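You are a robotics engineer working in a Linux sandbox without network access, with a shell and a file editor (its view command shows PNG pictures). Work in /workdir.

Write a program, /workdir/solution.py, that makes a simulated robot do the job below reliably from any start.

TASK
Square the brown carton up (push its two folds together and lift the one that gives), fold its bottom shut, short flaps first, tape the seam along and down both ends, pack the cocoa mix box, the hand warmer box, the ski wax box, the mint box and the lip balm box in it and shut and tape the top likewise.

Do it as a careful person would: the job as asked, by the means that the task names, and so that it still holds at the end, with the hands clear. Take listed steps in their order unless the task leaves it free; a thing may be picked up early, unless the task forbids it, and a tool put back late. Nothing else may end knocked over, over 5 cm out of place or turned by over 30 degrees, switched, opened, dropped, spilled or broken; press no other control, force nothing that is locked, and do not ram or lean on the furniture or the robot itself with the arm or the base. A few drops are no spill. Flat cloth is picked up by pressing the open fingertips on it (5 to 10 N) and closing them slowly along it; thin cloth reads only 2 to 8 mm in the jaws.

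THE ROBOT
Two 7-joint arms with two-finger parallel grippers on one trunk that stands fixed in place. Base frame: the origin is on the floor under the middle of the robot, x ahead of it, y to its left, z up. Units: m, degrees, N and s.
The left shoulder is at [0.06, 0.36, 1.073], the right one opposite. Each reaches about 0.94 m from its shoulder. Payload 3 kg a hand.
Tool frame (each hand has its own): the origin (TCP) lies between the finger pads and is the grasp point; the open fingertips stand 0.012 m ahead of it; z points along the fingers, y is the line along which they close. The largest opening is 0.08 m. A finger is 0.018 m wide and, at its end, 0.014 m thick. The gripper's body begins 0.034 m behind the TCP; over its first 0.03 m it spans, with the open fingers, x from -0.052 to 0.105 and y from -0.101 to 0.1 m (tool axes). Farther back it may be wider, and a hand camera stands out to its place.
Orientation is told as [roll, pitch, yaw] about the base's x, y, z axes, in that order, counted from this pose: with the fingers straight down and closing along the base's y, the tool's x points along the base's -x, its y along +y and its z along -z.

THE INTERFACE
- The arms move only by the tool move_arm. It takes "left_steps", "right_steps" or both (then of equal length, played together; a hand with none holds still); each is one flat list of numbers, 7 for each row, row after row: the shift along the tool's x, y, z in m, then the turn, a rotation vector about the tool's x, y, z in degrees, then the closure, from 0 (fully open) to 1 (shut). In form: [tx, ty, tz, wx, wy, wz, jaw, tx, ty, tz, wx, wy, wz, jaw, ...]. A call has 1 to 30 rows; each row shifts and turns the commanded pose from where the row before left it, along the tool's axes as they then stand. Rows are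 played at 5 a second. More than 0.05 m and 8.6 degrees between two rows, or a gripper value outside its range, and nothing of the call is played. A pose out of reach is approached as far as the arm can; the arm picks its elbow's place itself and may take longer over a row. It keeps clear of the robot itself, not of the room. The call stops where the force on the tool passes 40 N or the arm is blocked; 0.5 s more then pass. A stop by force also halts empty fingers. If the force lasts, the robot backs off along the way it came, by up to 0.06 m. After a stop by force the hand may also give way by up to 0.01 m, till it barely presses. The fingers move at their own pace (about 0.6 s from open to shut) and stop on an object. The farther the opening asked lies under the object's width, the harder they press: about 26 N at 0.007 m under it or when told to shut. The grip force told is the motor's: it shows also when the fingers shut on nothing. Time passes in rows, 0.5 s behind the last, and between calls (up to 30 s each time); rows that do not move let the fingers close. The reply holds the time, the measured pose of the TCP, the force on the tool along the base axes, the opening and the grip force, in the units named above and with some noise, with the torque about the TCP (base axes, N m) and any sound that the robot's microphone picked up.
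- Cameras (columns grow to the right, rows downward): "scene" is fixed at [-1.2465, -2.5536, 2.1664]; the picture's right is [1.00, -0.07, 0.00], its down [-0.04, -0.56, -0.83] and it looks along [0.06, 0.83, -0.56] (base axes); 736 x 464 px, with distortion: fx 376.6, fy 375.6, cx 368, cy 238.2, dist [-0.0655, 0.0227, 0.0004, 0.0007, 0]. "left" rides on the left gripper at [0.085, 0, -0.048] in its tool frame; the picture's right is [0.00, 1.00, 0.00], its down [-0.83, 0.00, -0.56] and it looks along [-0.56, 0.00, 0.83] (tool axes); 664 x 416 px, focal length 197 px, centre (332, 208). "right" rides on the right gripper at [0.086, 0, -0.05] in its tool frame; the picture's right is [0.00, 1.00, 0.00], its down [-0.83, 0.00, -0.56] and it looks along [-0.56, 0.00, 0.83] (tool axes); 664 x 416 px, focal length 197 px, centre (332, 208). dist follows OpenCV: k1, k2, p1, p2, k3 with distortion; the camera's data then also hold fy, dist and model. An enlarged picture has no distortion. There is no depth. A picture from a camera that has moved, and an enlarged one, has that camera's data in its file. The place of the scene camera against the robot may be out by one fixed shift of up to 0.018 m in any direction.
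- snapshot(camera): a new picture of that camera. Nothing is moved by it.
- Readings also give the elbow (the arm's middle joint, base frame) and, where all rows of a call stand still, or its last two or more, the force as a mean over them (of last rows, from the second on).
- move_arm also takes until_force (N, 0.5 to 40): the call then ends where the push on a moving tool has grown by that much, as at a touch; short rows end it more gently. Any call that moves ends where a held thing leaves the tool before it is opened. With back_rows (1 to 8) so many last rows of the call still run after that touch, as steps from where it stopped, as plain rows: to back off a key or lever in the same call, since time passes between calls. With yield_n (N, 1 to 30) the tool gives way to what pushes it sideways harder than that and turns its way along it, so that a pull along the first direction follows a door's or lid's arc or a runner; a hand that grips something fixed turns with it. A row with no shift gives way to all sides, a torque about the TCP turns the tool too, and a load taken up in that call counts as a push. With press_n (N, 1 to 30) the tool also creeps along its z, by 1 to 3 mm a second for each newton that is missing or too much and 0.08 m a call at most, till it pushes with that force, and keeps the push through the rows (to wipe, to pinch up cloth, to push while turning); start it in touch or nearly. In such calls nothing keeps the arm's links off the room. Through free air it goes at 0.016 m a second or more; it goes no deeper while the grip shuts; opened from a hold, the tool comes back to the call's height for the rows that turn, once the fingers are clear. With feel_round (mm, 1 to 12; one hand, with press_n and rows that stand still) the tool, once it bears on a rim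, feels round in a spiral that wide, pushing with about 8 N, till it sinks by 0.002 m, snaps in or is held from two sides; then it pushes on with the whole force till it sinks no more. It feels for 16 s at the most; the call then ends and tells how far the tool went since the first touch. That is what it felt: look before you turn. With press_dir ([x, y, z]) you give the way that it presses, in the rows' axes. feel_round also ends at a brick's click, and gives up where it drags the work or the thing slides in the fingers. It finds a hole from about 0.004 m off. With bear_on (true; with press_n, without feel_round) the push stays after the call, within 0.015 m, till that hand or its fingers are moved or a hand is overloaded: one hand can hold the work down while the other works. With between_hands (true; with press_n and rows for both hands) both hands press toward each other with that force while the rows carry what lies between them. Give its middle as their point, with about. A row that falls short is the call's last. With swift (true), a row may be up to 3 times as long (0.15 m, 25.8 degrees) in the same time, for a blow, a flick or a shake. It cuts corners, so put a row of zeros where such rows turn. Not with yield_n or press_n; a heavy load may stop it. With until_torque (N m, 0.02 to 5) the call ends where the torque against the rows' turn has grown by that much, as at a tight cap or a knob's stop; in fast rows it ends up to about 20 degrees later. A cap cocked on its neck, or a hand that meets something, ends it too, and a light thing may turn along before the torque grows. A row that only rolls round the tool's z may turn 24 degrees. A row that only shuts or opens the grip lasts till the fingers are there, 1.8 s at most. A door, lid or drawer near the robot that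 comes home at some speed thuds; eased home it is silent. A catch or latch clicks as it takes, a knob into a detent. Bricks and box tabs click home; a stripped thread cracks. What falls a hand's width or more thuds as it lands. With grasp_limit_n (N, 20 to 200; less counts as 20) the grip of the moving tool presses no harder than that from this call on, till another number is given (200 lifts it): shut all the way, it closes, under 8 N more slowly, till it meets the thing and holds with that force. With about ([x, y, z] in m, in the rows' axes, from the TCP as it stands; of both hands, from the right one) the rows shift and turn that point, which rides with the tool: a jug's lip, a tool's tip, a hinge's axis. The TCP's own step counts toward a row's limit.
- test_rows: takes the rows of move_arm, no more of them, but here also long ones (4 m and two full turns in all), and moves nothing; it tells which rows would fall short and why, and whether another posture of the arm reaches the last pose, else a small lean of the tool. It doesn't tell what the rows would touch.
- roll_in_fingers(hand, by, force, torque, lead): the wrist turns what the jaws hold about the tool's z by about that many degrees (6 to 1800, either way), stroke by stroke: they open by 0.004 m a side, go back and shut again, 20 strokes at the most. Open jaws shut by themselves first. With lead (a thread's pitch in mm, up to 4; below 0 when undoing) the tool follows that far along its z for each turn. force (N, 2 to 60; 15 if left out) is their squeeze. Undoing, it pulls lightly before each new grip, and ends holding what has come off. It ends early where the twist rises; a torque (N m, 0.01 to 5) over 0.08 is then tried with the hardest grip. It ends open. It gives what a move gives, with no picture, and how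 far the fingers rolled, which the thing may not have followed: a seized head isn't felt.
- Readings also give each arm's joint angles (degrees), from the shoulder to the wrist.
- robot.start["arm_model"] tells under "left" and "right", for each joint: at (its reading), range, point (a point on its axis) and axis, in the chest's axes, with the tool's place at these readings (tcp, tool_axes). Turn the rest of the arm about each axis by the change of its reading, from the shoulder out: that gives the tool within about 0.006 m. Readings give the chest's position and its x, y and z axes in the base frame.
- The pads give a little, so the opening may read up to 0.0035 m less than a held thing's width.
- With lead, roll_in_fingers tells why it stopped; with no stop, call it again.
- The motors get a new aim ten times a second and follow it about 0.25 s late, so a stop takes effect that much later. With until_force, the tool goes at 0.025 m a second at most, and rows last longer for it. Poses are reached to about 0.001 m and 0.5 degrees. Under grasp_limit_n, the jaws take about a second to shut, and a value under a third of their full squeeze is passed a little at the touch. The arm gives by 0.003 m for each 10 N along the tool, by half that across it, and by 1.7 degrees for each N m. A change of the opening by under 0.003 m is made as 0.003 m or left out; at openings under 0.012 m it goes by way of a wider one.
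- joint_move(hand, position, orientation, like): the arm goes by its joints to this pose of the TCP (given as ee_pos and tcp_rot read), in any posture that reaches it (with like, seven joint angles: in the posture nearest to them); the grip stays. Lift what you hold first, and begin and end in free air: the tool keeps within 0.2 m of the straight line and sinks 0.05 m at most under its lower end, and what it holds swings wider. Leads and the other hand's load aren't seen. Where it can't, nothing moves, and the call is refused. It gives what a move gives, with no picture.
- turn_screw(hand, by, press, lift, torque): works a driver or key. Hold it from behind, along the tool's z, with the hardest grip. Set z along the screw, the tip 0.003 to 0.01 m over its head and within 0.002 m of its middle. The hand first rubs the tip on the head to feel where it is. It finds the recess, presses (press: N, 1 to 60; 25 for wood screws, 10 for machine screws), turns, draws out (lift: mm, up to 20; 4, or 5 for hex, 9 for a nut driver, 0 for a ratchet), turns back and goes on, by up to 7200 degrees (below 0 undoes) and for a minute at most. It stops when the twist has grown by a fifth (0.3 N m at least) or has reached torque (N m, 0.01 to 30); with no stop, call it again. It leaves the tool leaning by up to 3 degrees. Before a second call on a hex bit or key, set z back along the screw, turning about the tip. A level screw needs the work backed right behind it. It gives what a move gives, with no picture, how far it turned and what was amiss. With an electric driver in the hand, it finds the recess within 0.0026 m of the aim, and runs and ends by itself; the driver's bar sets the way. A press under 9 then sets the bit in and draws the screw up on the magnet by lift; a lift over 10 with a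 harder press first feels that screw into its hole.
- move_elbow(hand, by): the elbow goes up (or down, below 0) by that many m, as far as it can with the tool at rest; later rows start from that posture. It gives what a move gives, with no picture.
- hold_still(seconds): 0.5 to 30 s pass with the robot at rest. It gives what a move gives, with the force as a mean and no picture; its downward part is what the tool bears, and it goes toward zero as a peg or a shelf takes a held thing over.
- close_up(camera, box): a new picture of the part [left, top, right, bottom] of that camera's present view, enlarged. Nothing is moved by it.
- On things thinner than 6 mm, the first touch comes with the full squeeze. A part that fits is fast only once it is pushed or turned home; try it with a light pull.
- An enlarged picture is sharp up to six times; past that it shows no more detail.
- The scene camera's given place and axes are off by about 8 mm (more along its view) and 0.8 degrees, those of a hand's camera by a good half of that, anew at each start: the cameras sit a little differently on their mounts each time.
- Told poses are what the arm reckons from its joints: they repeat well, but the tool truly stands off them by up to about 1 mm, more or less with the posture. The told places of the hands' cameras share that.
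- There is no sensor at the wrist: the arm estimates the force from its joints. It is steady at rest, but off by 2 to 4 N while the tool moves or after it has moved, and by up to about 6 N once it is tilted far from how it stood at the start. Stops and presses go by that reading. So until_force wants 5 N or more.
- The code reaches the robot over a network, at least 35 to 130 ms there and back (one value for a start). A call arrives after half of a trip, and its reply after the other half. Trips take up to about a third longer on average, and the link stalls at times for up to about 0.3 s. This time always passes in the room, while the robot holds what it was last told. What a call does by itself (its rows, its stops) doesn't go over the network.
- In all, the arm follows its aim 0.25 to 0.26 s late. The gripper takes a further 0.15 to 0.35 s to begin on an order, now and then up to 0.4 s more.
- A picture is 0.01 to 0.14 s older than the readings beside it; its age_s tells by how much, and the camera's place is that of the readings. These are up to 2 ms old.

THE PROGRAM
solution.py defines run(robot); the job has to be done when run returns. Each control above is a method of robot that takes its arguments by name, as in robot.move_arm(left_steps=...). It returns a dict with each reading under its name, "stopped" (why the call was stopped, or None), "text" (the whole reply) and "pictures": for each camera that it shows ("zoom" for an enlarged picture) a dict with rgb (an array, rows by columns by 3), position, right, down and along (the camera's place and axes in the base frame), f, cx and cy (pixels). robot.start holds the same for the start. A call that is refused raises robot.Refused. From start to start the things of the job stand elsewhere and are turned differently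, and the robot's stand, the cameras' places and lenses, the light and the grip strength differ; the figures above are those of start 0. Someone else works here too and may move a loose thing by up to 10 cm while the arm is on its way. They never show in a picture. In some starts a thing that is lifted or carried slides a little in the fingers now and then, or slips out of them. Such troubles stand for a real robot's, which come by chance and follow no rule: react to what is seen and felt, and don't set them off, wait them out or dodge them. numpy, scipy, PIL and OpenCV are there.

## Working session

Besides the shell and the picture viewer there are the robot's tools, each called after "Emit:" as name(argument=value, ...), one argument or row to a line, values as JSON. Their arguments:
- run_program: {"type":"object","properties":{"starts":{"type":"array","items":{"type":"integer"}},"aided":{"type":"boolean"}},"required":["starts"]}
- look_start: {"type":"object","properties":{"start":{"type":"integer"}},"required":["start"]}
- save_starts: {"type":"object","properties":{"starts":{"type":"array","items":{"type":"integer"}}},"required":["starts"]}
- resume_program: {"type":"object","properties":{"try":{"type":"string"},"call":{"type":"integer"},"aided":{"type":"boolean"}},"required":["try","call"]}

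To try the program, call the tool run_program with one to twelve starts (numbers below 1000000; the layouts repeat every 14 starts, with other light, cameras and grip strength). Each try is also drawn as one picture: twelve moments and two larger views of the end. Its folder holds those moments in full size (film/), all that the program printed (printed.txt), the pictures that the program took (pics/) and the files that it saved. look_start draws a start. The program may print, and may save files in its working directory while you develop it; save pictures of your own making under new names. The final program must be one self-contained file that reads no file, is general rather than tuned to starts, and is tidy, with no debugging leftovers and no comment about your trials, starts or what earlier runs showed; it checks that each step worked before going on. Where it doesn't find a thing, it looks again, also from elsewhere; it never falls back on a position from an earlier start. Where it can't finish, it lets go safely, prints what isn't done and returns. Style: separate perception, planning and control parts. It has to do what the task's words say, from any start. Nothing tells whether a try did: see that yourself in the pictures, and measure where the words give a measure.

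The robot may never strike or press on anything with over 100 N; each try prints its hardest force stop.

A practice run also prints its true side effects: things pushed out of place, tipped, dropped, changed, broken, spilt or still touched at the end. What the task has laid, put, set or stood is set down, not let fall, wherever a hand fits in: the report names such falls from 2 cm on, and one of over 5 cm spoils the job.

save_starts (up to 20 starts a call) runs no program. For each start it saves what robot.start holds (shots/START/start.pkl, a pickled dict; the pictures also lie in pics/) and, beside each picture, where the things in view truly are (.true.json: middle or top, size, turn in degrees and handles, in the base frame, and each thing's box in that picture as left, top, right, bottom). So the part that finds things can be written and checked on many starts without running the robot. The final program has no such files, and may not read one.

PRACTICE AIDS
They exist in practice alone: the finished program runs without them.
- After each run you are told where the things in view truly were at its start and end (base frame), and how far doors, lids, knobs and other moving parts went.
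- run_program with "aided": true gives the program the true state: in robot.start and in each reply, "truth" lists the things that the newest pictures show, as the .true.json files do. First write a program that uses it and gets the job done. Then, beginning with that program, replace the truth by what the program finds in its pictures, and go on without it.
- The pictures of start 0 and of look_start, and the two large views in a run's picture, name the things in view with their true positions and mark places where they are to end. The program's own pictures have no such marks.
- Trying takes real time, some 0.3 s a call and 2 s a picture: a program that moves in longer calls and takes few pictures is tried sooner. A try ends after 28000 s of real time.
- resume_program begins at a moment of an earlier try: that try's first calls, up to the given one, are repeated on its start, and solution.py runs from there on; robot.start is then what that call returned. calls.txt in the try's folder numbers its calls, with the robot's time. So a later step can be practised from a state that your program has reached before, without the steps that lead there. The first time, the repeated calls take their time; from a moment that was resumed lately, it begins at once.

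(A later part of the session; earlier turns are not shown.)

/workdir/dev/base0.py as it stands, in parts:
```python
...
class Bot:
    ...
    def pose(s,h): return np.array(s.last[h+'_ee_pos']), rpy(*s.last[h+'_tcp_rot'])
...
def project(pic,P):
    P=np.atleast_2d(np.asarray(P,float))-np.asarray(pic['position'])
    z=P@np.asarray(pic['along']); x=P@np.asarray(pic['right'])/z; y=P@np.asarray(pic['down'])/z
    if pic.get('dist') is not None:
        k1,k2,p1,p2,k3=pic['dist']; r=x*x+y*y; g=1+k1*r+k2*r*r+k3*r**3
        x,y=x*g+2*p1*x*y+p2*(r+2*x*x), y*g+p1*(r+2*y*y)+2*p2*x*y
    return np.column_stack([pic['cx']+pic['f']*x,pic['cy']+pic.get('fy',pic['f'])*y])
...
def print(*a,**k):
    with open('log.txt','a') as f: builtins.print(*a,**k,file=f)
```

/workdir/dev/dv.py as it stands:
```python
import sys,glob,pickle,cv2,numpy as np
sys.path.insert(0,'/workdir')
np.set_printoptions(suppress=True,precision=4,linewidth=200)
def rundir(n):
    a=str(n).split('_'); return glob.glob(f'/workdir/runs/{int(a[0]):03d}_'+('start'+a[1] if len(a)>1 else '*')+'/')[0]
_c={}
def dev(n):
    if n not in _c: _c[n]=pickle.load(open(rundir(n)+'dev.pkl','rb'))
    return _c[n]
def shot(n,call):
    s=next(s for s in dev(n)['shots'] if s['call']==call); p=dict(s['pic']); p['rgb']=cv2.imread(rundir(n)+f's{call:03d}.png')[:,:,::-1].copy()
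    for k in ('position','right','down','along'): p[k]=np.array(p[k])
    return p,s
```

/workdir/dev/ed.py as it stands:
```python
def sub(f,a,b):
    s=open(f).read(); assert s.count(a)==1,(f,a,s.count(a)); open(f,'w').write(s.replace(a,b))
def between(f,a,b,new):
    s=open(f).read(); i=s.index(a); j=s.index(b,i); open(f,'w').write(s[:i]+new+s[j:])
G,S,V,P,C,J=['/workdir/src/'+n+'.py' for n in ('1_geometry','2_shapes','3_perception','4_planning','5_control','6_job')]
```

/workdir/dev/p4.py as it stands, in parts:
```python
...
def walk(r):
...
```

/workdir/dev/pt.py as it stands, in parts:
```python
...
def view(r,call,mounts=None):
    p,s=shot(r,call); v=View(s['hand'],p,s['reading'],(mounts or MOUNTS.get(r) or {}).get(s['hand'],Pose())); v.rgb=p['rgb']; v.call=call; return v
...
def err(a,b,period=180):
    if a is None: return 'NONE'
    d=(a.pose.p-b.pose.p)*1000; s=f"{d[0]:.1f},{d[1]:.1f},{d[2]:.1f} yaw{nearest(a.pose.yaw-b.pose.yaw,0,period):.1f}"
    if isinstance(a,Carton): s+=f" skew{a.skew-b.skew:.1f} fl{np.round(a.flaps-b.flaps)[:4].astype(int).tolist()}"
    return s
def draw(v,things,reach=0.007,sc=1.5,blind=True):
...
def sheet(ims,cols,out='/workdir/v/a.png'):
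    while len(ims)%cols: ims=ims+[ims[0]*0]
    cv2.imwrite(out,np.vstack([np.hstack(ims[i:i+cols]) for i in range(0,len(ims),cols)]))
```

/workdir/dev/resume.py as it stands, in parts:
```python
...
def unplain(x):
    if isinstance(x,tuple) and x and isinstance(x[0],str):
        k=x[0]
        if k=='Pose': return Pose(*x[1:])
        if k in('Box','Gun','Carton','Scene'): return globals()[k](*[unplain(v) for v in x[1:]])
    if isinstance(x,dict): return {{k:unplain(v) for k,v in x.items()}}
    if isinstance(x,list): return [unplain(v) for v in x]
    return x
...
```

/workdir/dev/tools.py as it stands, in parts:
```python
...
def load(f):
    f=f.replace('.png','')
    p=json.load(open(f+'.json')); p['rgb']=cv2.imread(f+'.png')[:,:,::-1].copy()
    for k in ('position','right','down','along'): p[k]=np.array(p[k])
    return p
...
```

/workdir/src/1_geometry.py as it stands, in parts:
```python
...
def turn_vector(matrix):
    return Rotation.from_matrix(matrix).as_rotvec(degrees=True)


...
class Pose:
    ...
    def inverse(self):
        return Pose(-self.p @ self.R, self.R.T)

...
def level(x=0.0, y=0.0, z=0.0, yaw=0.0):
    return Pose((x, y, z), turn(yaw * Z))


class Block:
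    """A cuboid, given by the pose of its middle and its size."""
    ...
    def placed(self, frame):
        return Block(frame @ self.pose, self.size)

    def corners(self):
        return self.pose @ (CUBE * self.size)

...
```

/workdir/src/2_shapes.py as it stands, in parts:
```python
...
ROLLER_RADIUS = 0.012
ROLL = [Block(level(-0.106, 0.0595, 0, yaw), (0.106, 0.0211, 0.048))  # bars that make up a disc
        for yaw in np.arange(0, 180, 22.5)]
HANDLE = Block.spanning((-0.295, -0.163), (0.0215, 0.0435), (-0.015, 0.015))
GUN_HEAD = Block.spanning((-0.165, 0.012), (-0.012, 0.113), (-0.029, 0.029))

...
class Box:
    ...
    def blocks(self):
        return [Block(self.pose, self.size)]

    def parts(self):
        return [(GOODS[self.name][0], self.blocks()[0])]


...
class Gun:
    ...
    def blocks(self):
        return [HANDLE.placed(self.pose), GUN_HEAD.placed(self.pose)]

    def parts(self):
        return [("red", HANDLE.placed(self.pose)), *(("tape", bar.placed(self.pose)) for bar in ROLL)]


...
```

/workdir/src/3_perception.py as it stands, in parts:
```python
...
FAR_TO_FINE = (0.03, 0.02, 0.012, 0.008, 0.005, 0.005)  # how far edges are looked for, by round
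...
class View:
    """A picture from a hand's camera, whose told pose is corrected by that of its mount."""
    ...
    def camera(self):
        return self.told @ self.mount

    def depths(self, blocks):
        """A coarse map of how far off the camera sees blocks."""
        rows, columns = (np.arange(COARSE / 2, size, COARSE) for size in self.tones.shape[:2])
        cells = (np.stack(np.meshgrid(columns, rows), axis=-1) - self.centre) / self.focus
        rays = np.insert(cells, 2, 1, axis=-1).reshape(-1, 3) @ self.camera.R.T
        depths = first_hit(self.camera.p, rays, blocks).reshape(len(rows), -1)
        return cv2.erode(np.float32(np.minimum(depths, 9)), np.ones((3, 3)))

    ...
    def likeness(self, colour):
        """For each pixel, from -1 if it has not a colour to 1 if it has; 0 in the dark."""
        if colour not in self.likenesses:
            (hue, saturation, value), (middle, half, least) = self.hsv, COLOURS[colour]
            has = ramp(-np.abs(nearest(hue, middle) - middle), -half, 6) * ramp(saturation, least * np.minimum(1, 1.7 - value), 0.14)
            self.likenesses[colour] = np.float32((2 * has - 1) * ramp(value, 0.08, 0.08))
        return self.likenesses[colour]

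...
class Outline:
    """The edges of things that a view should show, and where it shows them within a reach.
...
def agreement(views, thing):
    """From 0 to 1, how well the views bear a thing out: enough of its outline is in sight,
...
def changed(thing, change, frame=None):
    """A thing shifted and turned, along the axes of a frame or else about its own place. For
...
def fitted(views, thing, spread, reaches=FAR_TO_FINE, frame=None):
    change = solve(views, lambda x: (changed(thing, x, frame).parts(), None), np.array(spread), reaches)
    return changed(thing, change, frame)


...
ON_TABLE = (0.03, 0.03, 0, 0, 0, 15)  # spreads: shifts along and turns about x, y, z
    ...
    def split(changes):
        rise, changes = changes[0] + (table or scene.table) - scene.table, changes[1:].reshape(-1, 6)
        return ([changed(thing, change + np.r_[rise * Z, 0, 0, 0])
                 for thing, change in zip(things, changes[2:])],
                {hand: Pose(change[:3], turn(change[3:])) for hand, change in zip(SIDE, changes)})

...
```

```bash
cd /workdir && ls runs/060_start3 | head -20; ls runs/060_start3 | wc -l; ls runs/057_start3 | wc -l; du -sh runs shots v; cat dev/pv.py; cat dev/p4.py
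```

```text
calls.txt
dev.pkl
film.png
log.txt
printed.txt
s002.png
s003.png
s005.png
s006.png
s008.png
s009.png
s011.png
s012.png
s019.png
s026.png
s030.png
s032.png
s039.png
s043.png
s045.png
79
77
571M	runs
54M	shots
14M	v
# offline access to recorded pictures and truth
import sys,glob,pickle,json,types,cv2,numpy as np
sys.path.insert(0,'/workdir/dev')
from dv import *
def load(parts=('1_geometry','2_shapes','3_perception','4_planning')):
    m=types.ModuleType('sol'); sys.modules['sol']=m
    exec(compile(''.join(open(f'/workdir/src/{n}.py').read() for n in parts),'src','exec'),m.__dict__); return m
def unplain(m,x):
    if isinstance(x,tuple) and x and isinstance(x[0],str):
        k=x[0]
        if k=='Pose': return m.Pose(*x[1:])
        if k in('Box','Gun','Carton','Scene'): return getattr(m,k)(*[unplain(m,v) for v in x[1:]])
        if k=='View': return x[1]
    if isinstance(x,dict): return {k:unplain(m,v) for k,v in x.items()}
    if isinstance(x,list): return [unplain(m,v) for v in x]
    return x
RUNS=['50_0','51_6','51_9','51_1','51_3','57_2']
from pt import *
def walk(r):
    S=None
    for k,vs,a,o,t in cases(r):
        if k=='things': S=replace(o,loose=dict(o.loose),packed={}); continue
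        if k in('box','gun') and len(a)>1 and isinstance(a[1],Scene): S=a[1]
        if k=='box' and len(a)<2: S.loose[a[0].name]=a[0]
        if k=='packed': continue
        if k in('carton','there'): S=replace(S,carton=a[0])
        yield k,vs,a,o,replace(S,loose=dict(S.loose),packed=dict(S.packed))
        if o is None: continue
        if k=='carton': S=replace(S,carton=o)
        if k=='gun': S=replace(S,gun=o)
        if k=='box':
            S.loose[o.name]=o; ins=Box(o.name,S.carton.pose.inverse()@o.pose)
            if S.carton.is_open() and is_inside(ins): S.packed[o.name]=ins; del S.loose[o.name]
def one(r,k,vs,a,o,S):
    V=[view(r,c) for c in vs]; W=V
    if k=='carton': f=find_carton(V,S,a[1] if len(a)>1 else ())
    if k=='box': f=find_box(V,a[0].name,S)
    if k=='gun': f=find_gun(V,S)
    if k=='held': f=find_held(V,a[0],a[1])
    if k=='there': f=fitted([v.behind(S.blocks(without=['carton'])) for v in V],S.carton,ON_TABLE); o=S.carton
    if f: W=[v.behind(S.blocks(without=[f.name])) for v in V]
    return W,f,o
if __name__=='__main__':
    kinds=sys.argv[1].split(','); tol=float(sys.argv[2])
    for r in sys.argv[3:] or RUNS:
        st=[]
        for k,vs,a,o,S in walk(r):
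            if k not in kinds or (r=='51_6' and vs[0]>404) or o is None: continue
            t0=time.time(); W,f,o=one(r,k,vs,a,o,S); dt=time.time()-t0
            ag=agreement(W,f) if f else 0; d=np.linalg.norm(f.pose.p-o.pose.p)*1000 if f else 99
            ang=min(np.linalg.norm(turn_vector(f.pose.R.T@o.pose.R@q)) for q in (np.eye(3),turn(180*Z),turn(180*X),turn(180*Y))) if f else 0
            fl=np.abs(f.flaps-o.flaps)[:4].max() if f and k=='carton' else 0; sk=abs(f.skew-o.skew) if f and k=='carton' else 0
            st.append((d,ang,fl,sk,ag,dt))
            if d>tol or ang>tol or fl>2.5*tol or sk>tol or ag<0.7: print(' ',r,k,vs,o.name[:8],getattr(o,'stance',''),err(f,o),f'ang{ang:.0f} ag{ag:.2f} {dt:.1f}s')
        if st: print(r,len(st),'median',np.median(st,0).round(2),'min ag',round(min(s[4] for s in st),2))
```

```bash
cd /workdir && cat dev/dv.py | head -30; cat > dev/q.py <<'E'
# replay of recorded finder calls (new format): q.py RUN:CALL ...  draws found and true
from pt import *
import os
def folder(r):
    a,b=r.split('_'); return f'/workdir/runs/{int(a):03d}_start{b}/'
_D={}
def data(r):
    if r not in _D: _D[r]=pickle.load(open(folder(r)+'dev.pkl','rb'))
    return _D[r]
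def nview(r,call,mounts):
    s=next(s for s in data(r)['shots'] if s['call']==call); rgb=cv2.imread(folder(r)+f's{call:03d}.png')[:,:,::-1].copy()
    v=View(s['hand'],{**s['pic'],'rgb':rgb},s['reading'],mounts[s['hand']]); v.rgb=rgb; v.call=call; v.shot=s; return v
def ncases(r):
    for k,calls,a,o,t,mo in data(r)['cases']: yield k,calls,unplain(m,a),unplain(m,o),unplain(m,t),unplain(m,mo)
FIND=dict(flat='find_flat_carton',carton='find_carton',there='is_there',box='find_box',gun='find_gun',held='find_held',calib='calibrated')
def get(spec):
    r,c=spec.split(':')[:2]; want=spec.split(':')[2:]
    k,calls,a,o,t,mo=next(x for x in ncases(r) if int(c) in x[1][-2:] and (not want or want[0] in (x[0],str(x[2][0])[:3])))
    return k,[nview(r,c,mo) for c in calls],a,o,t
def lines(im,v,thing,col,sc):
    for _,b in thing.parts():
        P=b.corners(); L=v.camera.inverse()@P
        for i in range(8):
            for j in range(i+1,8):
                if bin(i^j).count('1')==1 and min(L[i,2],L[j,2])>0.01:
                    p,q=[(L[k,:2]*v.focus/L[k,2]+v.centre+0.5)*sc-0.5 for k in (i,j)]
                    cv2.line(im,*[tuple(np.round((np.array(im.shape[1::-1])-1-x)*8).astype(int).tolist()) for x in (p,q)],col,1,cv2.LINE_AA,3)
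    return im
if __name__=='__main__':
    ims=[]; sc=float(os.environ.get('SC',1.3))
    for spec in sys.argv[1:]:
        k,V,a,o,t=get(spec); t0=time.time(); f=globals()[FIND[k]](V,*a)
        if k=='there': print('there',f); f=fitted(V,a[0].carton,ON_TABLE); o=None
        print(spec,k,'now',f and (f.pose.p*1000).round(),'vs run',o and err(f,o),'vs true',t and err(f,t),'ag',f and round(agreement(V,f),2),f'{time.time()-t0:.1f}s')
        for v in V[-2:]:
            im=draw(v,[f],sc=sc,blind=False)
            if k=='held': lines(im,v,a[0],(255,255,0),sc)
            ims.append(im)
    sheet(ims,2 if len(ims)>1 else 1)
E
cd dev && SC=1.4 python3 q.py 60_3:132 60_3:168 60_1:34 60_3:39
```

```text
import sys,glob,pickle,cv2,numpy as np
sys.path.insert(0,'/workdir')
np.set_printoptions(suppress=True,precision=4,linewidth=200)
def rundir(n):
    a=str(n).split('_'); return glob.glob(f'/workdir/runs/{int(a[0]):03d}_'+('start'+a[1] if len(a)>1 else '*')+'/')[0]
_c={}
def dev(n):
    if n not in _c: _c[n]=pickle.load(open(rundir(n)+'dev.pkl','rb'))
    return _c[n]
def shot(n,call):
    s=next(s for s in dev(n)['shots'] if s['call']==call); p=dict(s['pic']); p['rgb']=cv2.imread(rundir(n)+f's{call:03d}.png')[:,:,::-1].copy()
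    for k in ('position','right','down','along'): p[k]=np.array(p[k])
    return p,s
60_3:132 held now [ 794. -103.  983.] vs run 0.0,0.0,0.0 yaw0.0 vs true -4.7,5.3,-17.4 yaw-7.4 ag 0.76 0.0s
60_3:168 held now [ 794. -105.  986.] vs run 0.0,0.0,0.0 yaw0.0 vs true -3.8,4.3,-13.8 yaw-5.1 ag 0.87 0.0s
60_1:34 held now [ 626. -477.  796.] vs run 0.0,0.0,0.0 yaw0.0 vs true 5.5,4.1,5.5 yaw-0.0 ag 0.84 0.0s
60_3:39 held now [ 590. -275.  790.] vs run 0.0,0.0,0.0 yaw0.0 vs true -0.3,2.5,-1.8 yaw0.0 ag 0.89 0.0s
```

View /workdir/v/a.png

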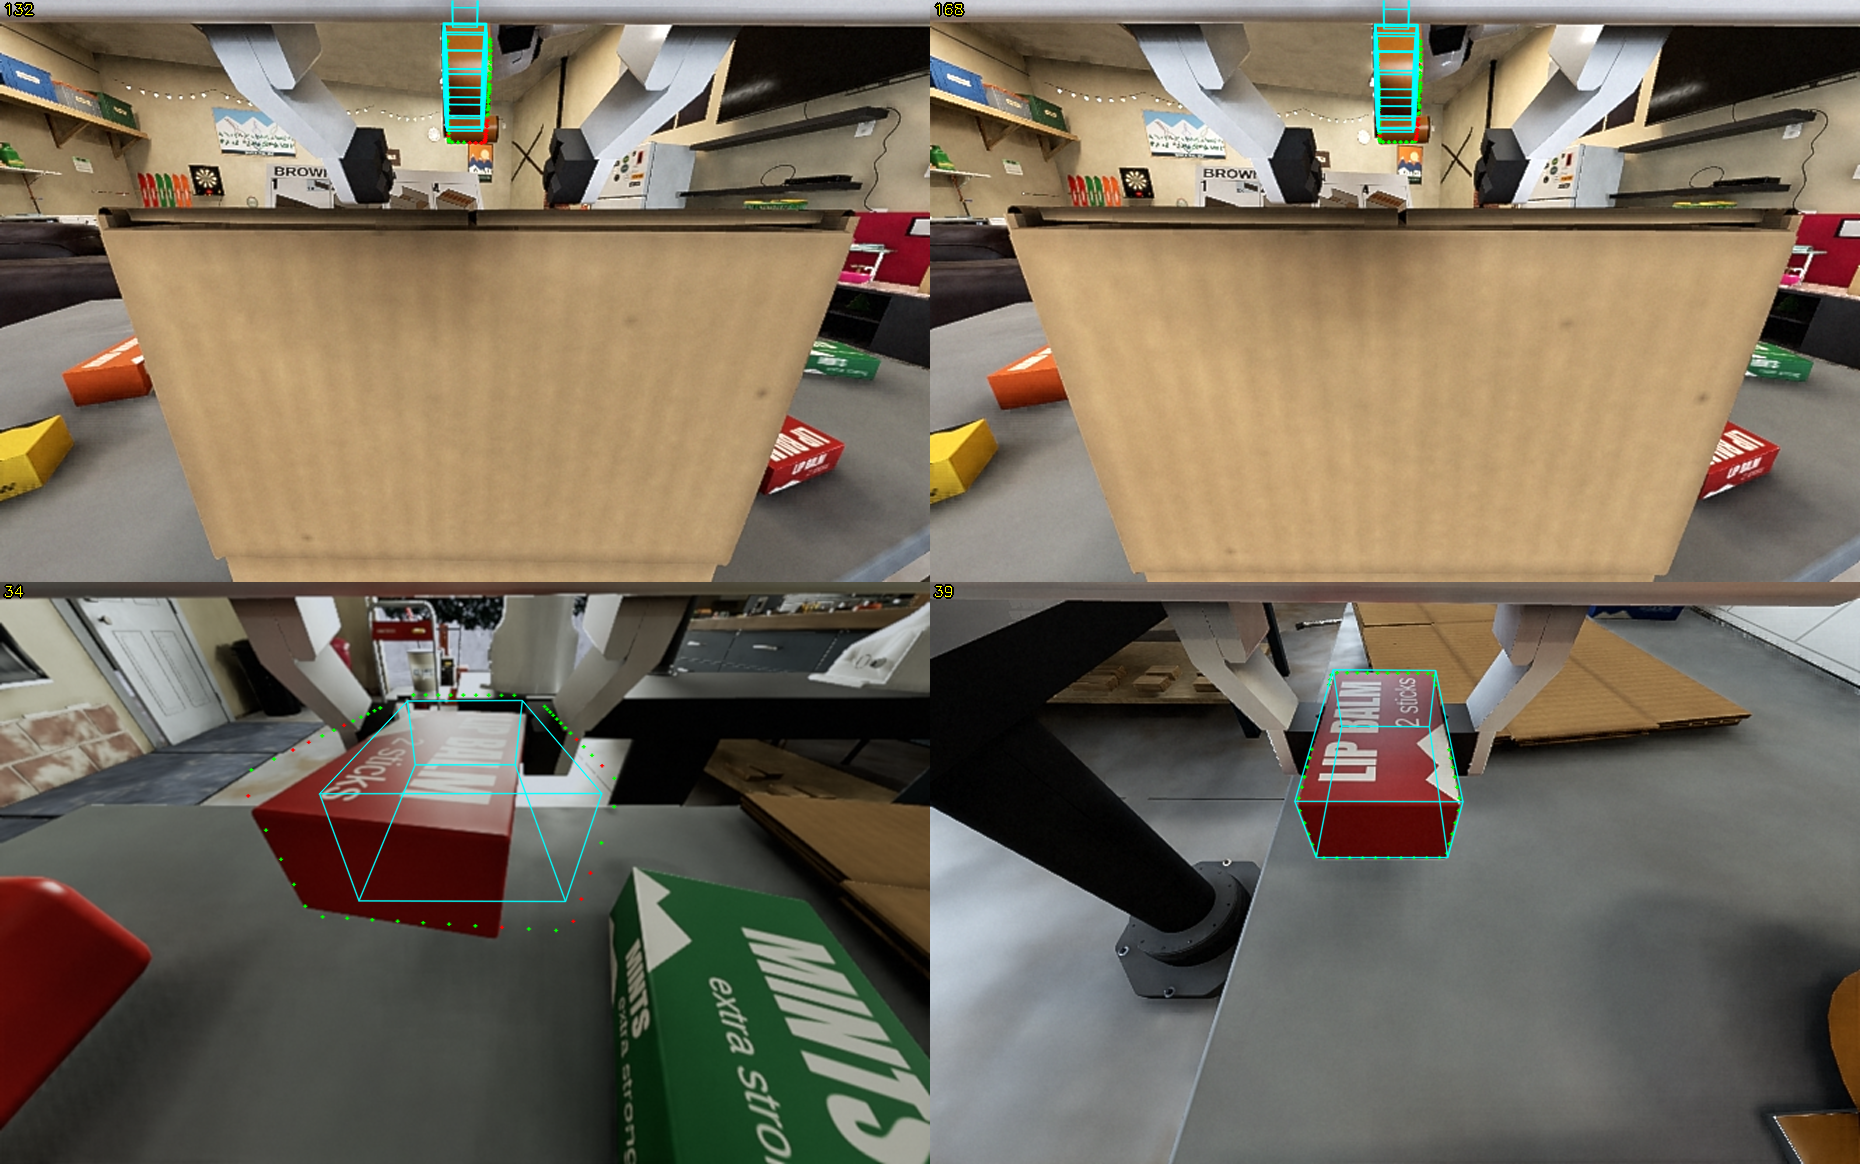

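```bash
cd /workdir/dev && cat > t1.py <<'E'
from q import *
ims=[]
for spec in ('60_3:132','60_3:168','60_3:238'):
    k,V,a,o,t=get(spec); v=V[0]; sc=6
    im=cv2.resize(v.rgb[::-1,::-1,::-1],None,fx=sc,fy=sc,interpolation=cv2.INTER_CUBIC)
    raw=im.copy()
    class G:
        def parts(s): return [('x',Block(a[0].pose,(0.024,0.024,0.048)))]
    lines(im,v,G(),(255,255,0),sc)
    ims+=[raw[0:750,1800:2250],im[0:750,1800:2250]] if spec=='60_3:132' else [im[0:750,1800:2250]]
sheet(ims,4)
k,V,a,o,t=get('60_1:34')
for turned in [0 * Y, 12 * Y, -12 * Y, 25 * Y, -25 * Y, 15 * Z, -15 * Z]:
  for reaches in (FAR_TO_FINE[3:], FAR_TO_FINE[1:]):
    f=fitted(V,changed(a[0],np.r_[0,0,0,turned],a[1]),(0.01, 0.003, 0.004, 4, 6, 6),reaches,a[1]); d=a[0].pose.inverse()@f.pose
    print(turned,len(reaches),(d.p*1000).round(),turn_vector(d.R).round(),round(agreement(V,f),2))
E
python3 t1.py
```

```text
[0. 0. 0.] 3 [10. -1.  4.] [ 0. -2. -4.] 0.84
[0. 0. 0.] 5 [11. -0.  5.] [-2. -4. -3.] 0.82
[ 0. 12.  0.] 3 [12. -1.  3.] [  1. -13.  -1.] 0.63
[ 0. 12.  0.] 5 [11. -1.  5.] [ 3. -9. -1.] 0.73
[ -0. -12.  -0.] 3 [10. -0.  3.] [ 1. -1. -5.] 0.78
[ -0. -12.  -0.] 5 [10. -1.  4.] [-2. -1. -5.] 0.76
[ 0. 25.  0.] 3 [ 7. -3.  5.] [ -0. -21.  -4.] 0.41
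[ 0. 25.  0.] 5 [16.  1.  2.] [ -2. -19.   1.] 0.71
[ -0. -25.  -0.] 3 [-3. -6. -8.] [-1. 20. -9.] 0.75
[ -0. -25.  -0.] 5 [ 2. -7. -2.] [-2.  9. -9.] 0.95
[ 0.  0. 15.] 3 [ 5. -5.  1.] [ -5.   2. -11.] 0.96
[ 0.  0. 15.] 5 [ 6. -4.  1.] [ -3.   1. -14.] 0.91
[ -0.  -0. -15.] 3 [6. 1. 1.] [3. 1. 6.] 0.59
[ -0.  -0. -15.] 5 [15.  1.  7.] [ 2. -7.  7.] 0.78
```

View /workdir/v/a.png

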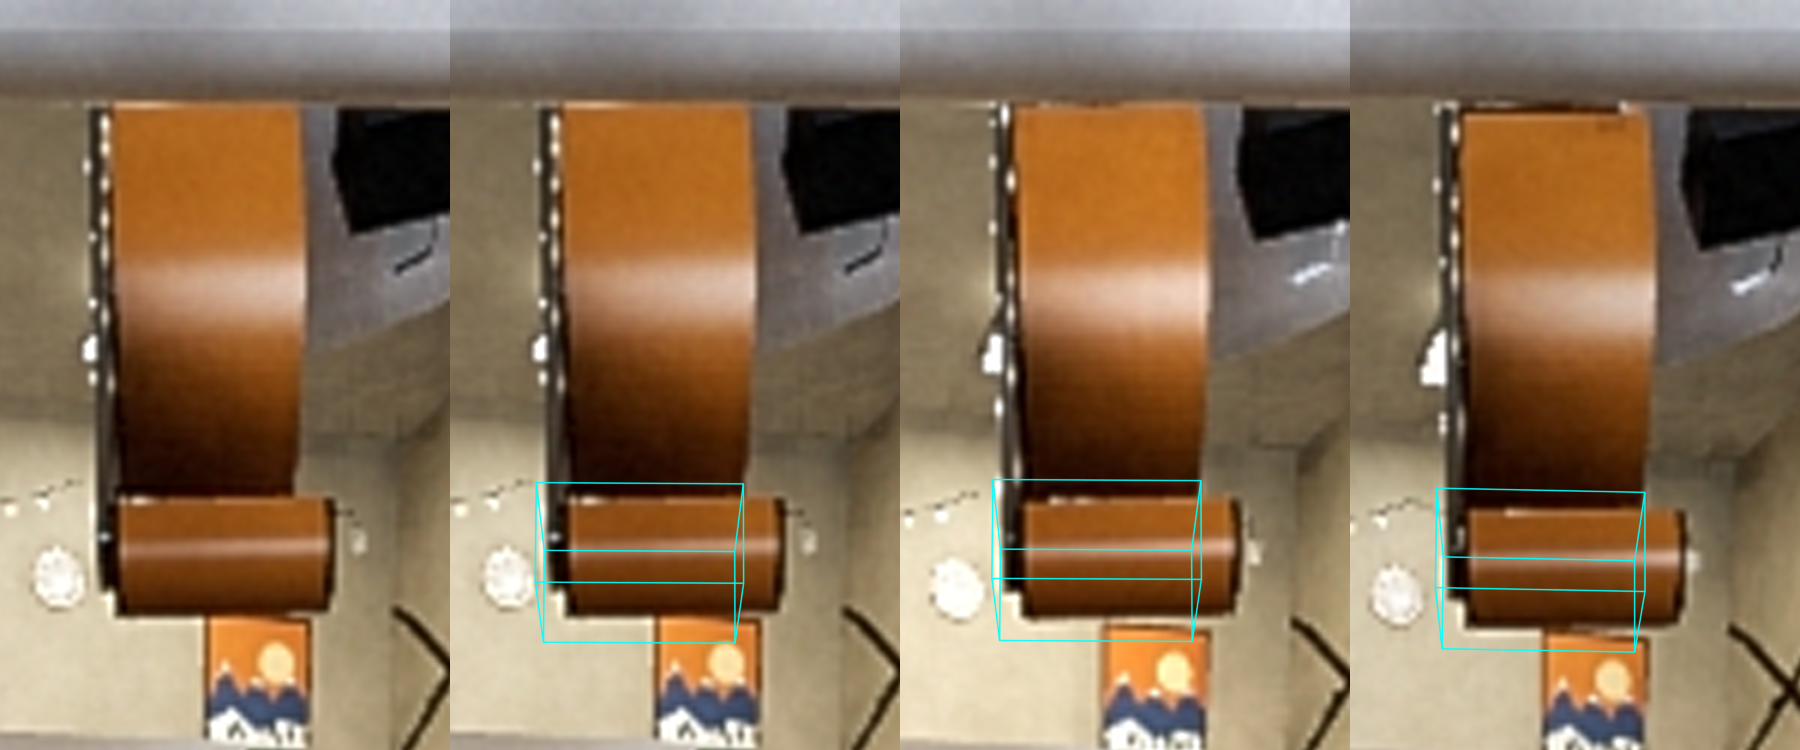

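```bash
cd /workdir/dev && cat > t1.py <<'E'
from q import *
k,V,a,o,t=get('60_1:34'); v=V[0]; sc=2
im=cv2.resize(v.rgb[:,:,::-1],None,fx=sc,fy=sc,interpolation=cv2.INTER_CUBIC)
fe=Outline.find_ends
def spy(s,lines,colours,is_free):
    out=fe(s,lines,colours,is_free); px=v.project(lines)[0]
    for l,c in zip(px,s.confirmed):
        cv2.line(im,tuple((l[0]*sc).astype(int).tolist()),tuple((l[-1]*sc).astype(int).tolist()),(255,255,0),1)
        cv2.line(im,tuple((l[7]*sc).astype(int).tolist()),tuple((l[17]*sc).astype(int).tolist()),(0,255,0) if c else (0,0,255),2)
    return out
Outline.find_ends=spy
print(agreement(V,o)); sheet([im[::-1,::-1][100:600,300:1000]],1)
E
python3 t1.py
```

```text
0.8392857142857143
```

View /workdir/v/a.png

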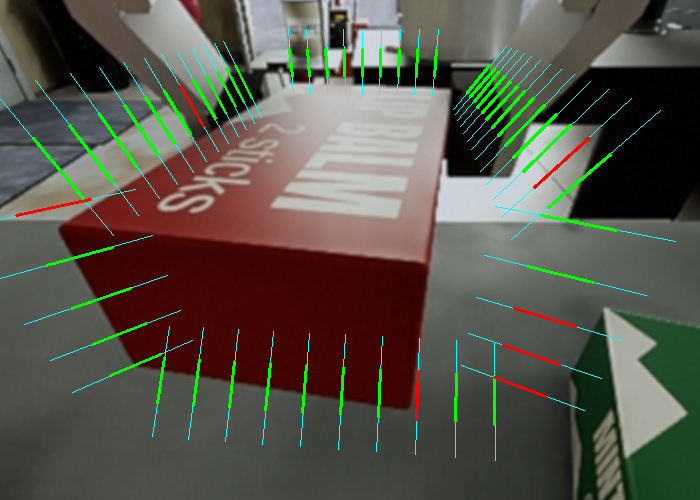

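```bash
cd /workdir && python3 - <<'E'
import sys; sys.path.insert(0,'dev')
from ed import *
sub(S,'''ROLL = [Block(level(-0.106, 0.0595, 0, yaw), (0.106, 0.0211, 0.048))  # bars that make up a disc
        for yaw in np.arange(0, 180, 22.5)]
''','''ROLL = [Block(level(-0.106, 0.0595, 0, yaw), (0.106, 0.0211, 0.048))  # bars that make up a disc
        for yaw in np.arange(0, 180, 22.5)]
ROLLER = [Block(level(yaw=yaw), (0.0235, 0.0097, 0.048)) for yaw in range(0, 180, 45)]
''')
sub(S,'''        return [("red", HANDLE.placed(self.pose)), *(("tape", bar.placed(self.pose)) for bar in ROLL)]''',
'''        return [("red", HANDLE.placed(self.pose)),
                *(("tape", bar.placed(self.pose)) for bar in ROLL + ROLLER)]''')
E
cd dev; python3 q.py 60_3:132 60_3:168 60_3:238 60_3:121 60_3:142 60_3:146:gun; python3 p4.py gun 3; cat > t1.py <<'E'
from q import *
import p4
def cover(V,f):
    v=V[0]; L=v.likeness(f.parts()[0][0])[2::4,2::4]; ins=v.depths(f.blocks())<v.screen
    return (L>0)[ins].sum()/max((L>0).sum(),1),(L>0)[ins].mean()
def allc():
    yield '60_1:34',*get('60_1:34')[1:4]
    for r in p4.RUNS:
        for k,vs,a,o,S in p4.walk(r):
            if k=='held' and o is not None and not isinstance(o,p4.Gun) and not (r=='51_6' and vs[0]>404): yield f'{r}:{vs[0]}',[view(r,c) for c in vs],a,o
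for n,V,a,o in allc():
    R=[]
    for turned in [0 * Y, 15 * Z, -15 * Z, 12 * Y, -12 * Y, 25 * Y, -25 * Y]:
      for reaches in (FAR_TO_FINE[3:], FAR_TO_FINE[1:]):
        f=fitted(V,changed(a[0],np.r_[0,0,0,turned],a[1]),(0.01, 0.003, 0.004, 4, 6, 6),reaches,a[1]); d=o.pose.inverse()@f.pose
        ol=Outline(V[0],f.parts(),0.006); o2=Outline(V[0],f.parts(),0.002)
        R.append((np.linalg.norm(d.p)*1000,np.linalg.norm(turn_vector(d.R)),agreement(V,f),(o2.confirmed*(o2.inside>0.3)).mean()))
    R=np.array(R); print(n,o.name[:4],'first',R[0].round(2),'bestag',R[R[:,2].argmax()].round(2),'beststrict',R[R[:,3].argmax()].round(2))
E
python3 t1.py
```

```text
60_3:132 held now [ 798. -108. 1000.] vs run 4.3,-4.4,17.9 yaw6.4 vs true -0.4,1.0,0.4 yaw-1.0 ag 0.84 0.0s
60_3:168 held now [ 798. -107. 1001.] vs run 3.7,-1.9,15.0 yaw4.1 vs true -0.1,2.4,1.2 yaw-1.0 ag 0.85 0.0s
60_3:238 held now [ 794. -108. 1002.] vs run 4.4,-3.1,16.7 yaw4.7 vs true 0.2,-0.3,0.4 yaw-0.7 ag 0.79 0.0s
60_3:121 gun now [ 889. -445.  769.] vs run -0.3,-0.8,0.0 yaw-0.2 vs true 2.5,1.1,-0.1 yaw-0.0 ag 0.8 0.0s
60_3:142 gun now [ 877. -444.  769.] vs run 0.1,-0.5,0.0 yaw-0.2 vs true 3.8,2.6,-0.1 yaw0.4 ag 0.81 0.0s
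60_3:146:gun gun now [ 875. -445.  769.] vs run 0.1,-0.1,0.0 yaw-0.0 vs true None ag 0.83 0.0s
  50_0 gun [175] tape gun  2.2,3.0,0.1 yaw0.5 ang0 ag0.79 0.1s
50_0 2 median [3.19 0.29 0.   0.   0.79 0.07] min ag 0.79
51_6 4 median [1.34 0.15 0.   0.   0.8  0.05] min ag 0.78
  51_9 gun [142] tape gun  1.9,3.6,-0.7 yaw0.5 ang1 ag0.80 0.1s
  51_9 gun [191] tape gun  2.3,2.1,-0.7 yaw0.2 ang0 ag0.78 0.1s
51_9 6 median [1.86 0.12 0.   0.   0.88 0.19] min ag 0.78
51_1 4 median [2.68 0.05 0.   0.   0.95 0.17] min ag 0.93
  51_3 gun [121] tape gun  2.9,1.0,0.0 yaw-0.0 ang0 ag0.78 0.1s
  51_3 gun [174] tape gun  2.5,1.8,0.0 yaw0.1 ang0 ag0.81 0.1s
  51_3 gun [206] tape gun  2.5,1.7,0.0 yaw0.0 ang0 ag0.80 0.0s
  51_3 gun [255] tape gun  3.0,1.9,0.0 yaw0.1 ang0 ag0.80 0.1s
  51_3 gun [287] tape gun  2.9,2.2,0.0 yaw0.1 ang0 ag0.78 0.1s
  51_3 gun [337] tape gun  2.6,2.2,0.0 yaw0.5 ang0 ag0.84 0.1s
  51_3 gun [369] tape gun  2.7,2.5,0.0 yaw0.3 ang0 ag0.78 0.1s
51_3 12 median [3.06 0.12 0.   0.   0.81 0.05] min ag 0.78
60_1:34 lip  first [0.   0.   0.84 0.2 ] bestag [7.13 9.87 0.96 0.36] beststrict [11.15 12.88  0.95  0.52]
50_0:234 coco first [1.92 1.18 0.97 0.92] bestag [1.95 2.48 0.97 0.91] beststrict [1.92 1.18 0.97 0.92]
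50_0:250 hand first [2.11 1.   0.87 0.76] bestag [1.63 2.   0.94 0.69] beststrict [1.67 0.83 0.91 0.77]
51_6:33 lip  first [2.09 0.65 0.9  0.67] bestag [2.14 0.77 0.91 0.68] beststrict [2.14 0.77 0.91 0.68]
51_6:46 mint first [2.05 0.9  0.95 0.81] bestag [1.84 1.83 0.95 0.8 ] beststrict [2.08 1.65 0.95 0.83]
51_6:239 coco first [2.51 0.69 0.97 0.92] bestag [3.61 7.45 0.97 0.79] beststrict [2.51 0.69 0.97 0.92]
51_6:255 hand first [2.97 0.48 0.87 0.78] bestag [2.11 1.88 0.89 0.75] beststrict [3.44 1.21 0.86 0.8 ]
51_6:272 ski  first [3.08 2.36 0.96 0.83] bestag [2.95 7.81 0.97 0.81] beststrict [3.08 2.36 0.96 0.83]
51_6:290 mint first [1.99 1.7  0.94 0.8 ] bestag [1.99 1.7  0.94 0.8 ] beststrict [5.02 8.46 0.84 0.81]
51_6:306 lip  first [1.52 0.87 0.6  0.58] bestag [ 5.34 17.09  0.88  0.65] beststrict [ 5.34 17.09  0.88  0.65]
51_9:33 coco first [1.75 4.25 0.96 1.  ] bestag [12.07 14.61  0.96  0.83] beststrict [1.75 4.25 0.96 1.  ]
51_9:46 ski  first [1.89 0.31 0.94 0.68] bestag [1.89 0.31 0.94 0.68] beststrict [1.97 2.12 0.91 0.69]
51_9:60 mint first [1.25 0.91 0.97 0.83] bestag [1.39 0.4  0.97 0.83] beststrict [1.37 0.73 0.97 0.85]
51_1:33 lip  first [9.5  1.86 0.71 0.32] bestag [ 0.43 14.48  0.95  0.82] beststrict [ 0.61 14.33  0.93  0.84]
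51_1:47 ski  first [3.21 0.65 0.95 0.95] bestag [3.29 1.03 0.97 0.94] beststrict [3.43 1.04 0.95 0.95]
51_1:61 mint first [2.87 0.95 0.89 0.89] bestag [2.97 1.38 0.91 0.89] beststrict [2.87 0.95 0.89 0.89]
51_3:26 mint first [1.5  1.19 0.93 0.92] bestag [4.52 8.64 0.95 0.84] beststrict [1.5  1.19 0.93 0.92]
51_3:39 lip  first [2.65 0.54 0.95 0.72] bestag [2.65 0.64 0.96 0.72] beststrict [ 5.06 18.46  0.93  0.74]
57_2:26 coco first [1.83 0.25 0.97 0.9 ] bestag [1.78 0.24 0.98 0.88] beststrict [1.71 0.8  0.98 0.9 ]
57_2:41 lip  first [4.26 3.52 0.85 0.7 ] bestag [1.08 0.4  0.9  0.9 ] beststrict [1.06 0.9  0.88 0.91]
57_2:55 mint first [1.22 0.5  0.97 0.65] bestag [1.22 0.5  0.97 0.65] beststrict [1.4  0.76 0.97 0.66]
```

```bash
cd /workdir && grep -n "out of reach" runs/060_start3/log.txt | cut -c1-330; sed -n 247,290p runs/060_start3/log.txt | cut -c1-200; grep -c . runs/058_start2/log.txt; grep -h "out of reach" runs/05[1-8]*/log.txt | cut -c1-260 | head; cat dev/kin.py; cat dev/resume.py
```

```text
132:  133 t318.3 tape_far_wall>guide r[891,-115,1158]F[-1,2,-4]w22  [678,12,866]164/90 right hand out of reach, approached as far as the arm can: row 2 (row 2: joint 7 at its end (1 is at the shoulder); short by 0.008 m and 0.0 degrees)
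202:  198 t445.1 tape_seam>guide r[382,30,1002]F[0,2,-2]w22 bB87 fB87 [675,13,866]164/90 right hand out of reach, approached as far as the arm can: row 22 (row 22: joint 1, 5 at its end (1 is at the shoulder); short by 0.008 m and 2.0 degr
332:  318 t683.0 tape_far_wall>guide r[888,-113,1155]F[-2,0,-3]w22 bB87 bT3 fB87 [674,10,866]165/90 right hand out of reach, approached as far as the arm can: row 2 (row 2: joint 7 at its end (1 is at the shoulder); short by 0.01 m and 0.0 degrees)
   see held [238]: tape gun[789,-105,986] yaw162.8 tilt89 ag0.72 moved[17,-1,4][0,0,0] OFF[-4,3,-16]-5 fl0  
  239 t521.9 tape_far_wall>guide r[877,-111,1034]F[1,1,-5]w22 bB87 fB87 [675,11,866]164/90
  240 t523.2 press_roller>press r[875,-110,1034]F[1,0,-4]w22 bB87 fB87 [675,11,866]164/90
  241 t524.6 press_roller>press r[872,-109,1035]F[2,0,-4]w22 bB87 fB87 [675,11,866]164/90
  242 t526.0 press_roller>press r[870,-109,1034]F[2,0,-5]w22 bB87 fB87 [675,11,866]164/90
  243 t527.4 press_roller>press r[868,-109,1034]F[0,1,-4]w22 bB87 fB87 [675,11,866]164/90
  244 t528.8 press_roller>press r[866,-108,1034]F[1,1,-4]w22 bB87 fB87 [675,11,866]164/90
  245 t530.2 press_roller>press r[864,-108,1034]F[1,1,-4]w22 bB87 fB87 [675,11,866]164/90
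  246 t531.6 press_roller>press r[862,-107,1034]F[2,1,-4]w22 bB87 fB87 [675,11,866]164/90
  247 t533.0 press_roller>press r[861,-106,1034]F[4,0,-5]w22 bB87 fB87 [675,11,866]164/90
  248 t534.4 press_roller>press r[859,-106,1034]F[4,0,-5]w22 bB87 fB87 [675,11,866]164/90
  249 t535.8 press_roller>press r[858,-106,1035]F[4,0,-4]w22 bB87 fB87 [675,11,867]164/90
  250 t537.2 press_roller>press r[855,-105,1034]F[4,0,-3]w22 bB87 fB87 [675,11,866]164/90 heard: rip
  251 t538.4 tape_far_wall>guide r[855,-104,1040]F[2,-1,-5]w23 bB87 fB87 [675,11,867]164/90
  252 t540.8 tape_far_wall>guide r[852,-104,1082]F[1,1,-4]w22 bB87 fB87 [675,11,866]164/90
  253 t546.4 tape_seam>guide r[773,-82,1128]F[2,-1,-5]w22 bB87 fB87 [675,11,866]164/90
  254 t547.8 press_roller>press r[772,-82,1126]F[1,0,-4]w22 bB87 fB87 [675,11,866]164/90
  255 t549.1 press_roller>press r[772,-82,1124]F[1,0,-4]w22 bB87 fB87 [675,11,866]164/90
  256 t550.5 press_roller>press r[772,-81,1122]F[0,-1,-4]w22 bB87 fB87 [675,11,866]164/90
  257 t551.9 press_roller>press r[772,-81,1120]F[1,-2,-4]w22 bB87 fB87 [675,11,866]164/90
  258 t553.3 press_roller>press r[772,-82,1118]F[1,-1,-5]w22 bB87 fB87 [675,11,866]164/90
  259 t554.7 press_roller>press r[773,-82,1116]F[2,0,-4]w22 bB87 fB87 [675,11,866]164/90
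  260 t556.1 press_roller>press r[772,-82,1114]F[1,0,-3]w22 bB87 fB87 [675,11,866]164/90
  261 t557.5 press_roller>press r[772,-82,1113]F[0,0,-3]w22 bB87 fB87 [675,11,866]164/90
  262 t562.2 tape_seam>guide r[662,-50,1111]F[1,2,-3]w22 bB87 fB87 [675,11,866]164/90 heard: snap
  263 t564.0 tape>tape_seam l[572,-37,977]F[0,0,1]w55 bB87 fB87 [673,12,866]164/90
  264 t568.1 tape>tape_seam l[672,1,954]F[-2,2,0]w0 bB87 fB87 [673,12,866]164/90
  265 t569.6 tape>tape_seam l[672,1,937]F[-2,0,8]w0 bB87 fB87 [673,12,866]164/90
  266 t576.2 tape_seam>guide r[468,5,1087]F[-1,3,-2]w22 bB87 fB87 [673,12,866]164/90 heard: rip, rip
  267 t584.8 tape_seam>guide r[351,38,951]F[2,0,-4]w22 bB87 fB87 [673,12,866]164/90
  268 t586.2 press_roller>press r[353,38,952]F[2,0,-5]w22 bB87 fB87 [673,12,866]164/90
  269 t587.5 press_roller>press r[355,37,952]F[2,0,-4]w22 bB87 fB87 [673,12,866]164/90
  270 t588.9 press_roller>press r[357,37,951]F[2,1,-4]w22 bB87 fB87 [674,12,866]164/90
  271 t590.4 press_roller>press r[359,36,952]F[2,0,-4]w22 bB87 fB87 [674,12,866]164/90
  272 t591.7 press_roller>press r[360,36,951]F[2,0,-4]w22 bB87 fB87 [674,12,866]164/90
  273 t593.1 press_roller>press r[362,35,952]F[1,1,-3]w22 bB87 fB87 [674,12,866]164/90
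  274 t594.5 press_roller>press r[364,34,951]F[0,1,-3]w22 bB87 fB87 [674,12,866]164/90
  275 t595.9 press_roller>press r[366,34,952]F[0,1,-2]w22 bB87 fB87 [674,12,866]164/90
  276 t598.5 tape_near_wall>guide r[369,33,908]F[1,0,-4]w22 bB87 fB87 [674,12,866]164/90
  277 t602.8 tape_near_wall>guide r[420,19,1034]F[-1,2,-4]w23 bB87 fB87 [675,12,866]165/90
  278 t611.0 tape_near_wall>guide r[712,-326,1198]F[0,2,-5]w22 bB87 fB87 [674,12,866]165/90 heard: snap
  279 t613.0 attempt>tape l[681,30,1020]F[-1,1,-1]w0 bB87 fB87 [674,13,866]165/90
TROUBLE tape the bottom the tape was not heard to go on all the way
== recover (call 279)
72
  111 t221.1 attempt>fold_short l[570,-33,973]F[-4,2,2]w20 r[750,-79,976]F[2,-3,2]w20 bB-73 fB-74 lB34 rB30 [682,17,867]165/90 left hand out of reach, approached as far as the arm can: row 10 (row 10: the arm would meet the other arm; short by 0.005 m and 0.0 
  127 t237.0 approach>travel l[550,-28,1048]F[2,1,2]w20 r[804,-114,1051]F[0,-1,-1]w20 bB-73 fB-74 lB13 rB12 [704,13,866]166/90 right hand out of reach, approached as far as the arm can: row 13 (row 13: the arm is stretched; short by 0.023 m and 1.0 degrees)
  139 t248.1 approach>travel l[549,-28,1049]F[1,1,0]w20 r[803,-114,1052]F[-1,1,-1]w21 bB-73 fB-74 lB13 rB12 [704,13,866]166/90 right hand out of reach, approached as far as the arm can: row 13 (row 13: the arm is stretched; short by 0.023 m and 1.0 degrees)
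  151 t259.3 approach>travel l[549,-28,1048]F[-1,2,0]w20 r[802,-113,1051]F[0,-1,-1]w20 bB-73 fB-74 lB13 rB12 [704,13,866]166/90 right hand out of reach, approached as far as the arm can: row 13 (row 13: the arm is stretched; short by 0.023 m and 1.0 degrees)
  244 t537.2 pack>take_box l[780,327,832]F[0,-1,0]w74 bT-74 fT-74 [680,14,792]-17/90 left hand out of reach, approached as far as the arm can: row 2 (row 2: joint 3, 7 at its end (1 is at the shoulder); short by 0.011 m and 1.0 degrees
  262 t561.1 pack>take_box l[782,328,824]F[0,1,-1]w74 bT-74 fT-74 [680,14,792]-17/90 left hand out of reach, approached as far as the arm can: row 3 (row 3: joint 3, 7 at its end (1 is at the shoulder); short by 0.011 m and 1.0 degrees
  280 t585.1 pack>take_box l[781,328,823]F[0,-1,1]w74 bT-74 fT-74 [680,14,792]-17/90 left hand out of reach, approached as far as the arm can: row 3 (row 3: joint 3, 7 at its end (1 is at the shoulder); short by 0.011 m and 1.0 degrees
  298 t610.4 pack>take_box l[779,326,832]F[0,0,2]w74 bT-74 fT-74 [680,14,792]-17/90 left hand out of reach, approached as far as the arm can: row 2 (row 2: joint 3, 7 at its end (1 is at the shoulder); short by 0.011 m and 1.0 degrees
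  114 t269.0 exp_tape>travel r[826,-496,840]F[0,0,0]w80 bB40 fB41 l wall88 lB88 [678,11,866]165/90 right hand out of reach, approached as far as the arm can: row 15 (row 15: the arm is stretched; short by 0.003 m and 2.0 degrees)
  150 t322.1 tape>exp_strip r[897,-113,1011]F[0,1,-4]w22 q[-2,79,30,25,53,68,111]  [678,13,866]165/90 right hand out of reach, approached as far as the arm can: row 2 (row 2: the arm is stretched; short by 0.008 m and 2.0 degrees)
import pickle,numpy as np,sys
sys.path.insert(0,'/workdir/dev')
from base0 import *
import builtins; print=builtins.print
np.set_printoptions(suppress=True,precision=3,linewidth=200)
M=pickle.load(open('/workdir/shots/0/start.pkl','rb'))['arm_model']; CH=np.array([0,0,1.073])
def rodr(a,t):
    K=np.array([[0,-a[2],a[1]],[a[2],0,-a[0]],[-a[1],a[0],0]]); return np.eye(3)+np.sin(t)*K+(1-np.cos(t))*K@K
class Arm:
    def __init__(s,h):
        m=M[h]; s.at=np.array(m['at']); s.rng=np.array(m['range']); s.pt=np.array(m['point'])+CH
        s.ax=np.array([unit(a) for a in m['axis']]); s.tcp=np.array(m['tcp'])+CH; s.R=Rot.from_matrix(np.array(m['tool_axes']).T).as_matrix()
    def fk(s,q):
        R=np.eye(3); t=np.zeros(3); P=[];A=[]
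        for i in range(7):
            P.append(R@s.pt[i]+t); A.append(R@s.ax[i])
            Q=rodr(s.ax[i],np.radians(q[i]-s.at[i])); t=t+R@(s.pt[i]-Q@s.pt[i]); R=R@Q
        return R@s.tcp+t,R@s.R,np.array(P),np.array(A)
    def ik(s,p,R,q,it=60):
        q=np.array(q,float); mid=s.rng.mean(1); half=(s.rng[:,1]-s.rng[:,0])/2
        for k in range(it):
            pp,RR,P,A=s.fk(q); e=np.r_[p-pp,0.3*Rot.from_matrix(R@RR.T).as_rotvec()]
            J=np.vstack([np.cross(A,pp-P).T,0.3*A.T]); Ji=J.T@np.linalg.inv(J@J.T+1e-4*np.eye(6))
            x=(q-mid)/half; g=-0.1*(x**7)-0.004*np.radians(q-s.at)*np.array([1,0,3,0,1,0,0])
            d=Ji@e+(np.eye(7)-np.linalg.pinv(J)@J)@g*(k<it-8); d*=min(1,0.3/np.abs(d).max())
            q=np.clip(q+np.degrees(d),s.rng[:,0],s.rng[:,1])
        pp,RR,P,A=s.fk(q)
        return q,np.linalg.norm(p-pp)+0.3*Rot.from_matrix(R@RR.T).magnitude(),P
    def follow(s,ways,q=None,verbose=True,tags=None):
        q=s.at.copy() if q is None else q; p,R=s.fk(q)[:2]; out=[]
        for n,(p1,R1,*_) in enumerate(ways):
            rv=Rot.from_matrix(R.T@R1).as_rotvec(); k=int(max(np.linalg.norm(p1-p)/0.05,np.linalg.norm(rv)/0.25))+1
            for i in range(1,k+1): q,e,P=s.ik(p+(p1-p)*i/k,R@Rot.from_rotvec(rv*i/k).as_matrix(),q,12 if i<k else 40)
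            p,R=np.array(p1),R1; mg=np.minimum(q-s.rng[:,0],s.rng[:,1]-q)
            out.append((q.copy(),e,mg.min(),P))
            if verbose: print(tags[n] if tags else n,'tcp',p,'q',q.round(0),'err %.3f'%e,'margin %.0f j%d'%(mg.min(),mg.argmin()+1),'wrist',P[4],'elbow',P[3])
        return out
L,Rt=Arm('left'),Arm('right')
# resume.py RUN_NUMBER CALL : appends an overlay that restores the job's state as it was at that call
import sys,glob,pickle,base64
a=sys.argv[1].split("_"); d=glob.glob(f"/workdir/runs/{int(a[0]):03d}_"+("start"+a[1] if len(a)>1 else "*")+"/")[0]; D=pickle.load(open(d+"dev.pkl","rb"))
if len(sys.argv)<3: print({k:v[0] for k,v in D['states'].items()}); sys.exit()
c=int(sys.argv[2]); blob=base64.b64encode(pickle.dumps(D['states'][c])).decode()
open('/workdir/solution.py','a').write(f'''

import base64
def unplain(x):
    if isinstance(x,tuple) and x and isinstance(x[0],str):
        k=x[0]
        if k=='Pose': return Pose(*x[1:])
        if k in('Box','Gun','Carton','Scene'): return globals()[k](*[unplain(v) for v in x[1:]])
    if isinstance(x,dict): return {{k:unplain(v) for k,v in x.items()}}
    if isinstance(x,list): return [unplain(v) for v in x]
    return x
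_all_steps=Job.steps
def _resumed(s):
    what,scene,home,mounts=pickle.loads(base64.b64decode("{blob}"))
    s.scene,s.gun_home=unplain(scene),unplain(home); DEV['call']={c}
    if mounts is not None: s.eyes.mounts=unplain(mounts)
    steps=_all_steps(s); return steps[[w for w,_ in steps].index(what):]
Job.steps=_resumed
''')
print(d,c,D['states'][c][0])
```

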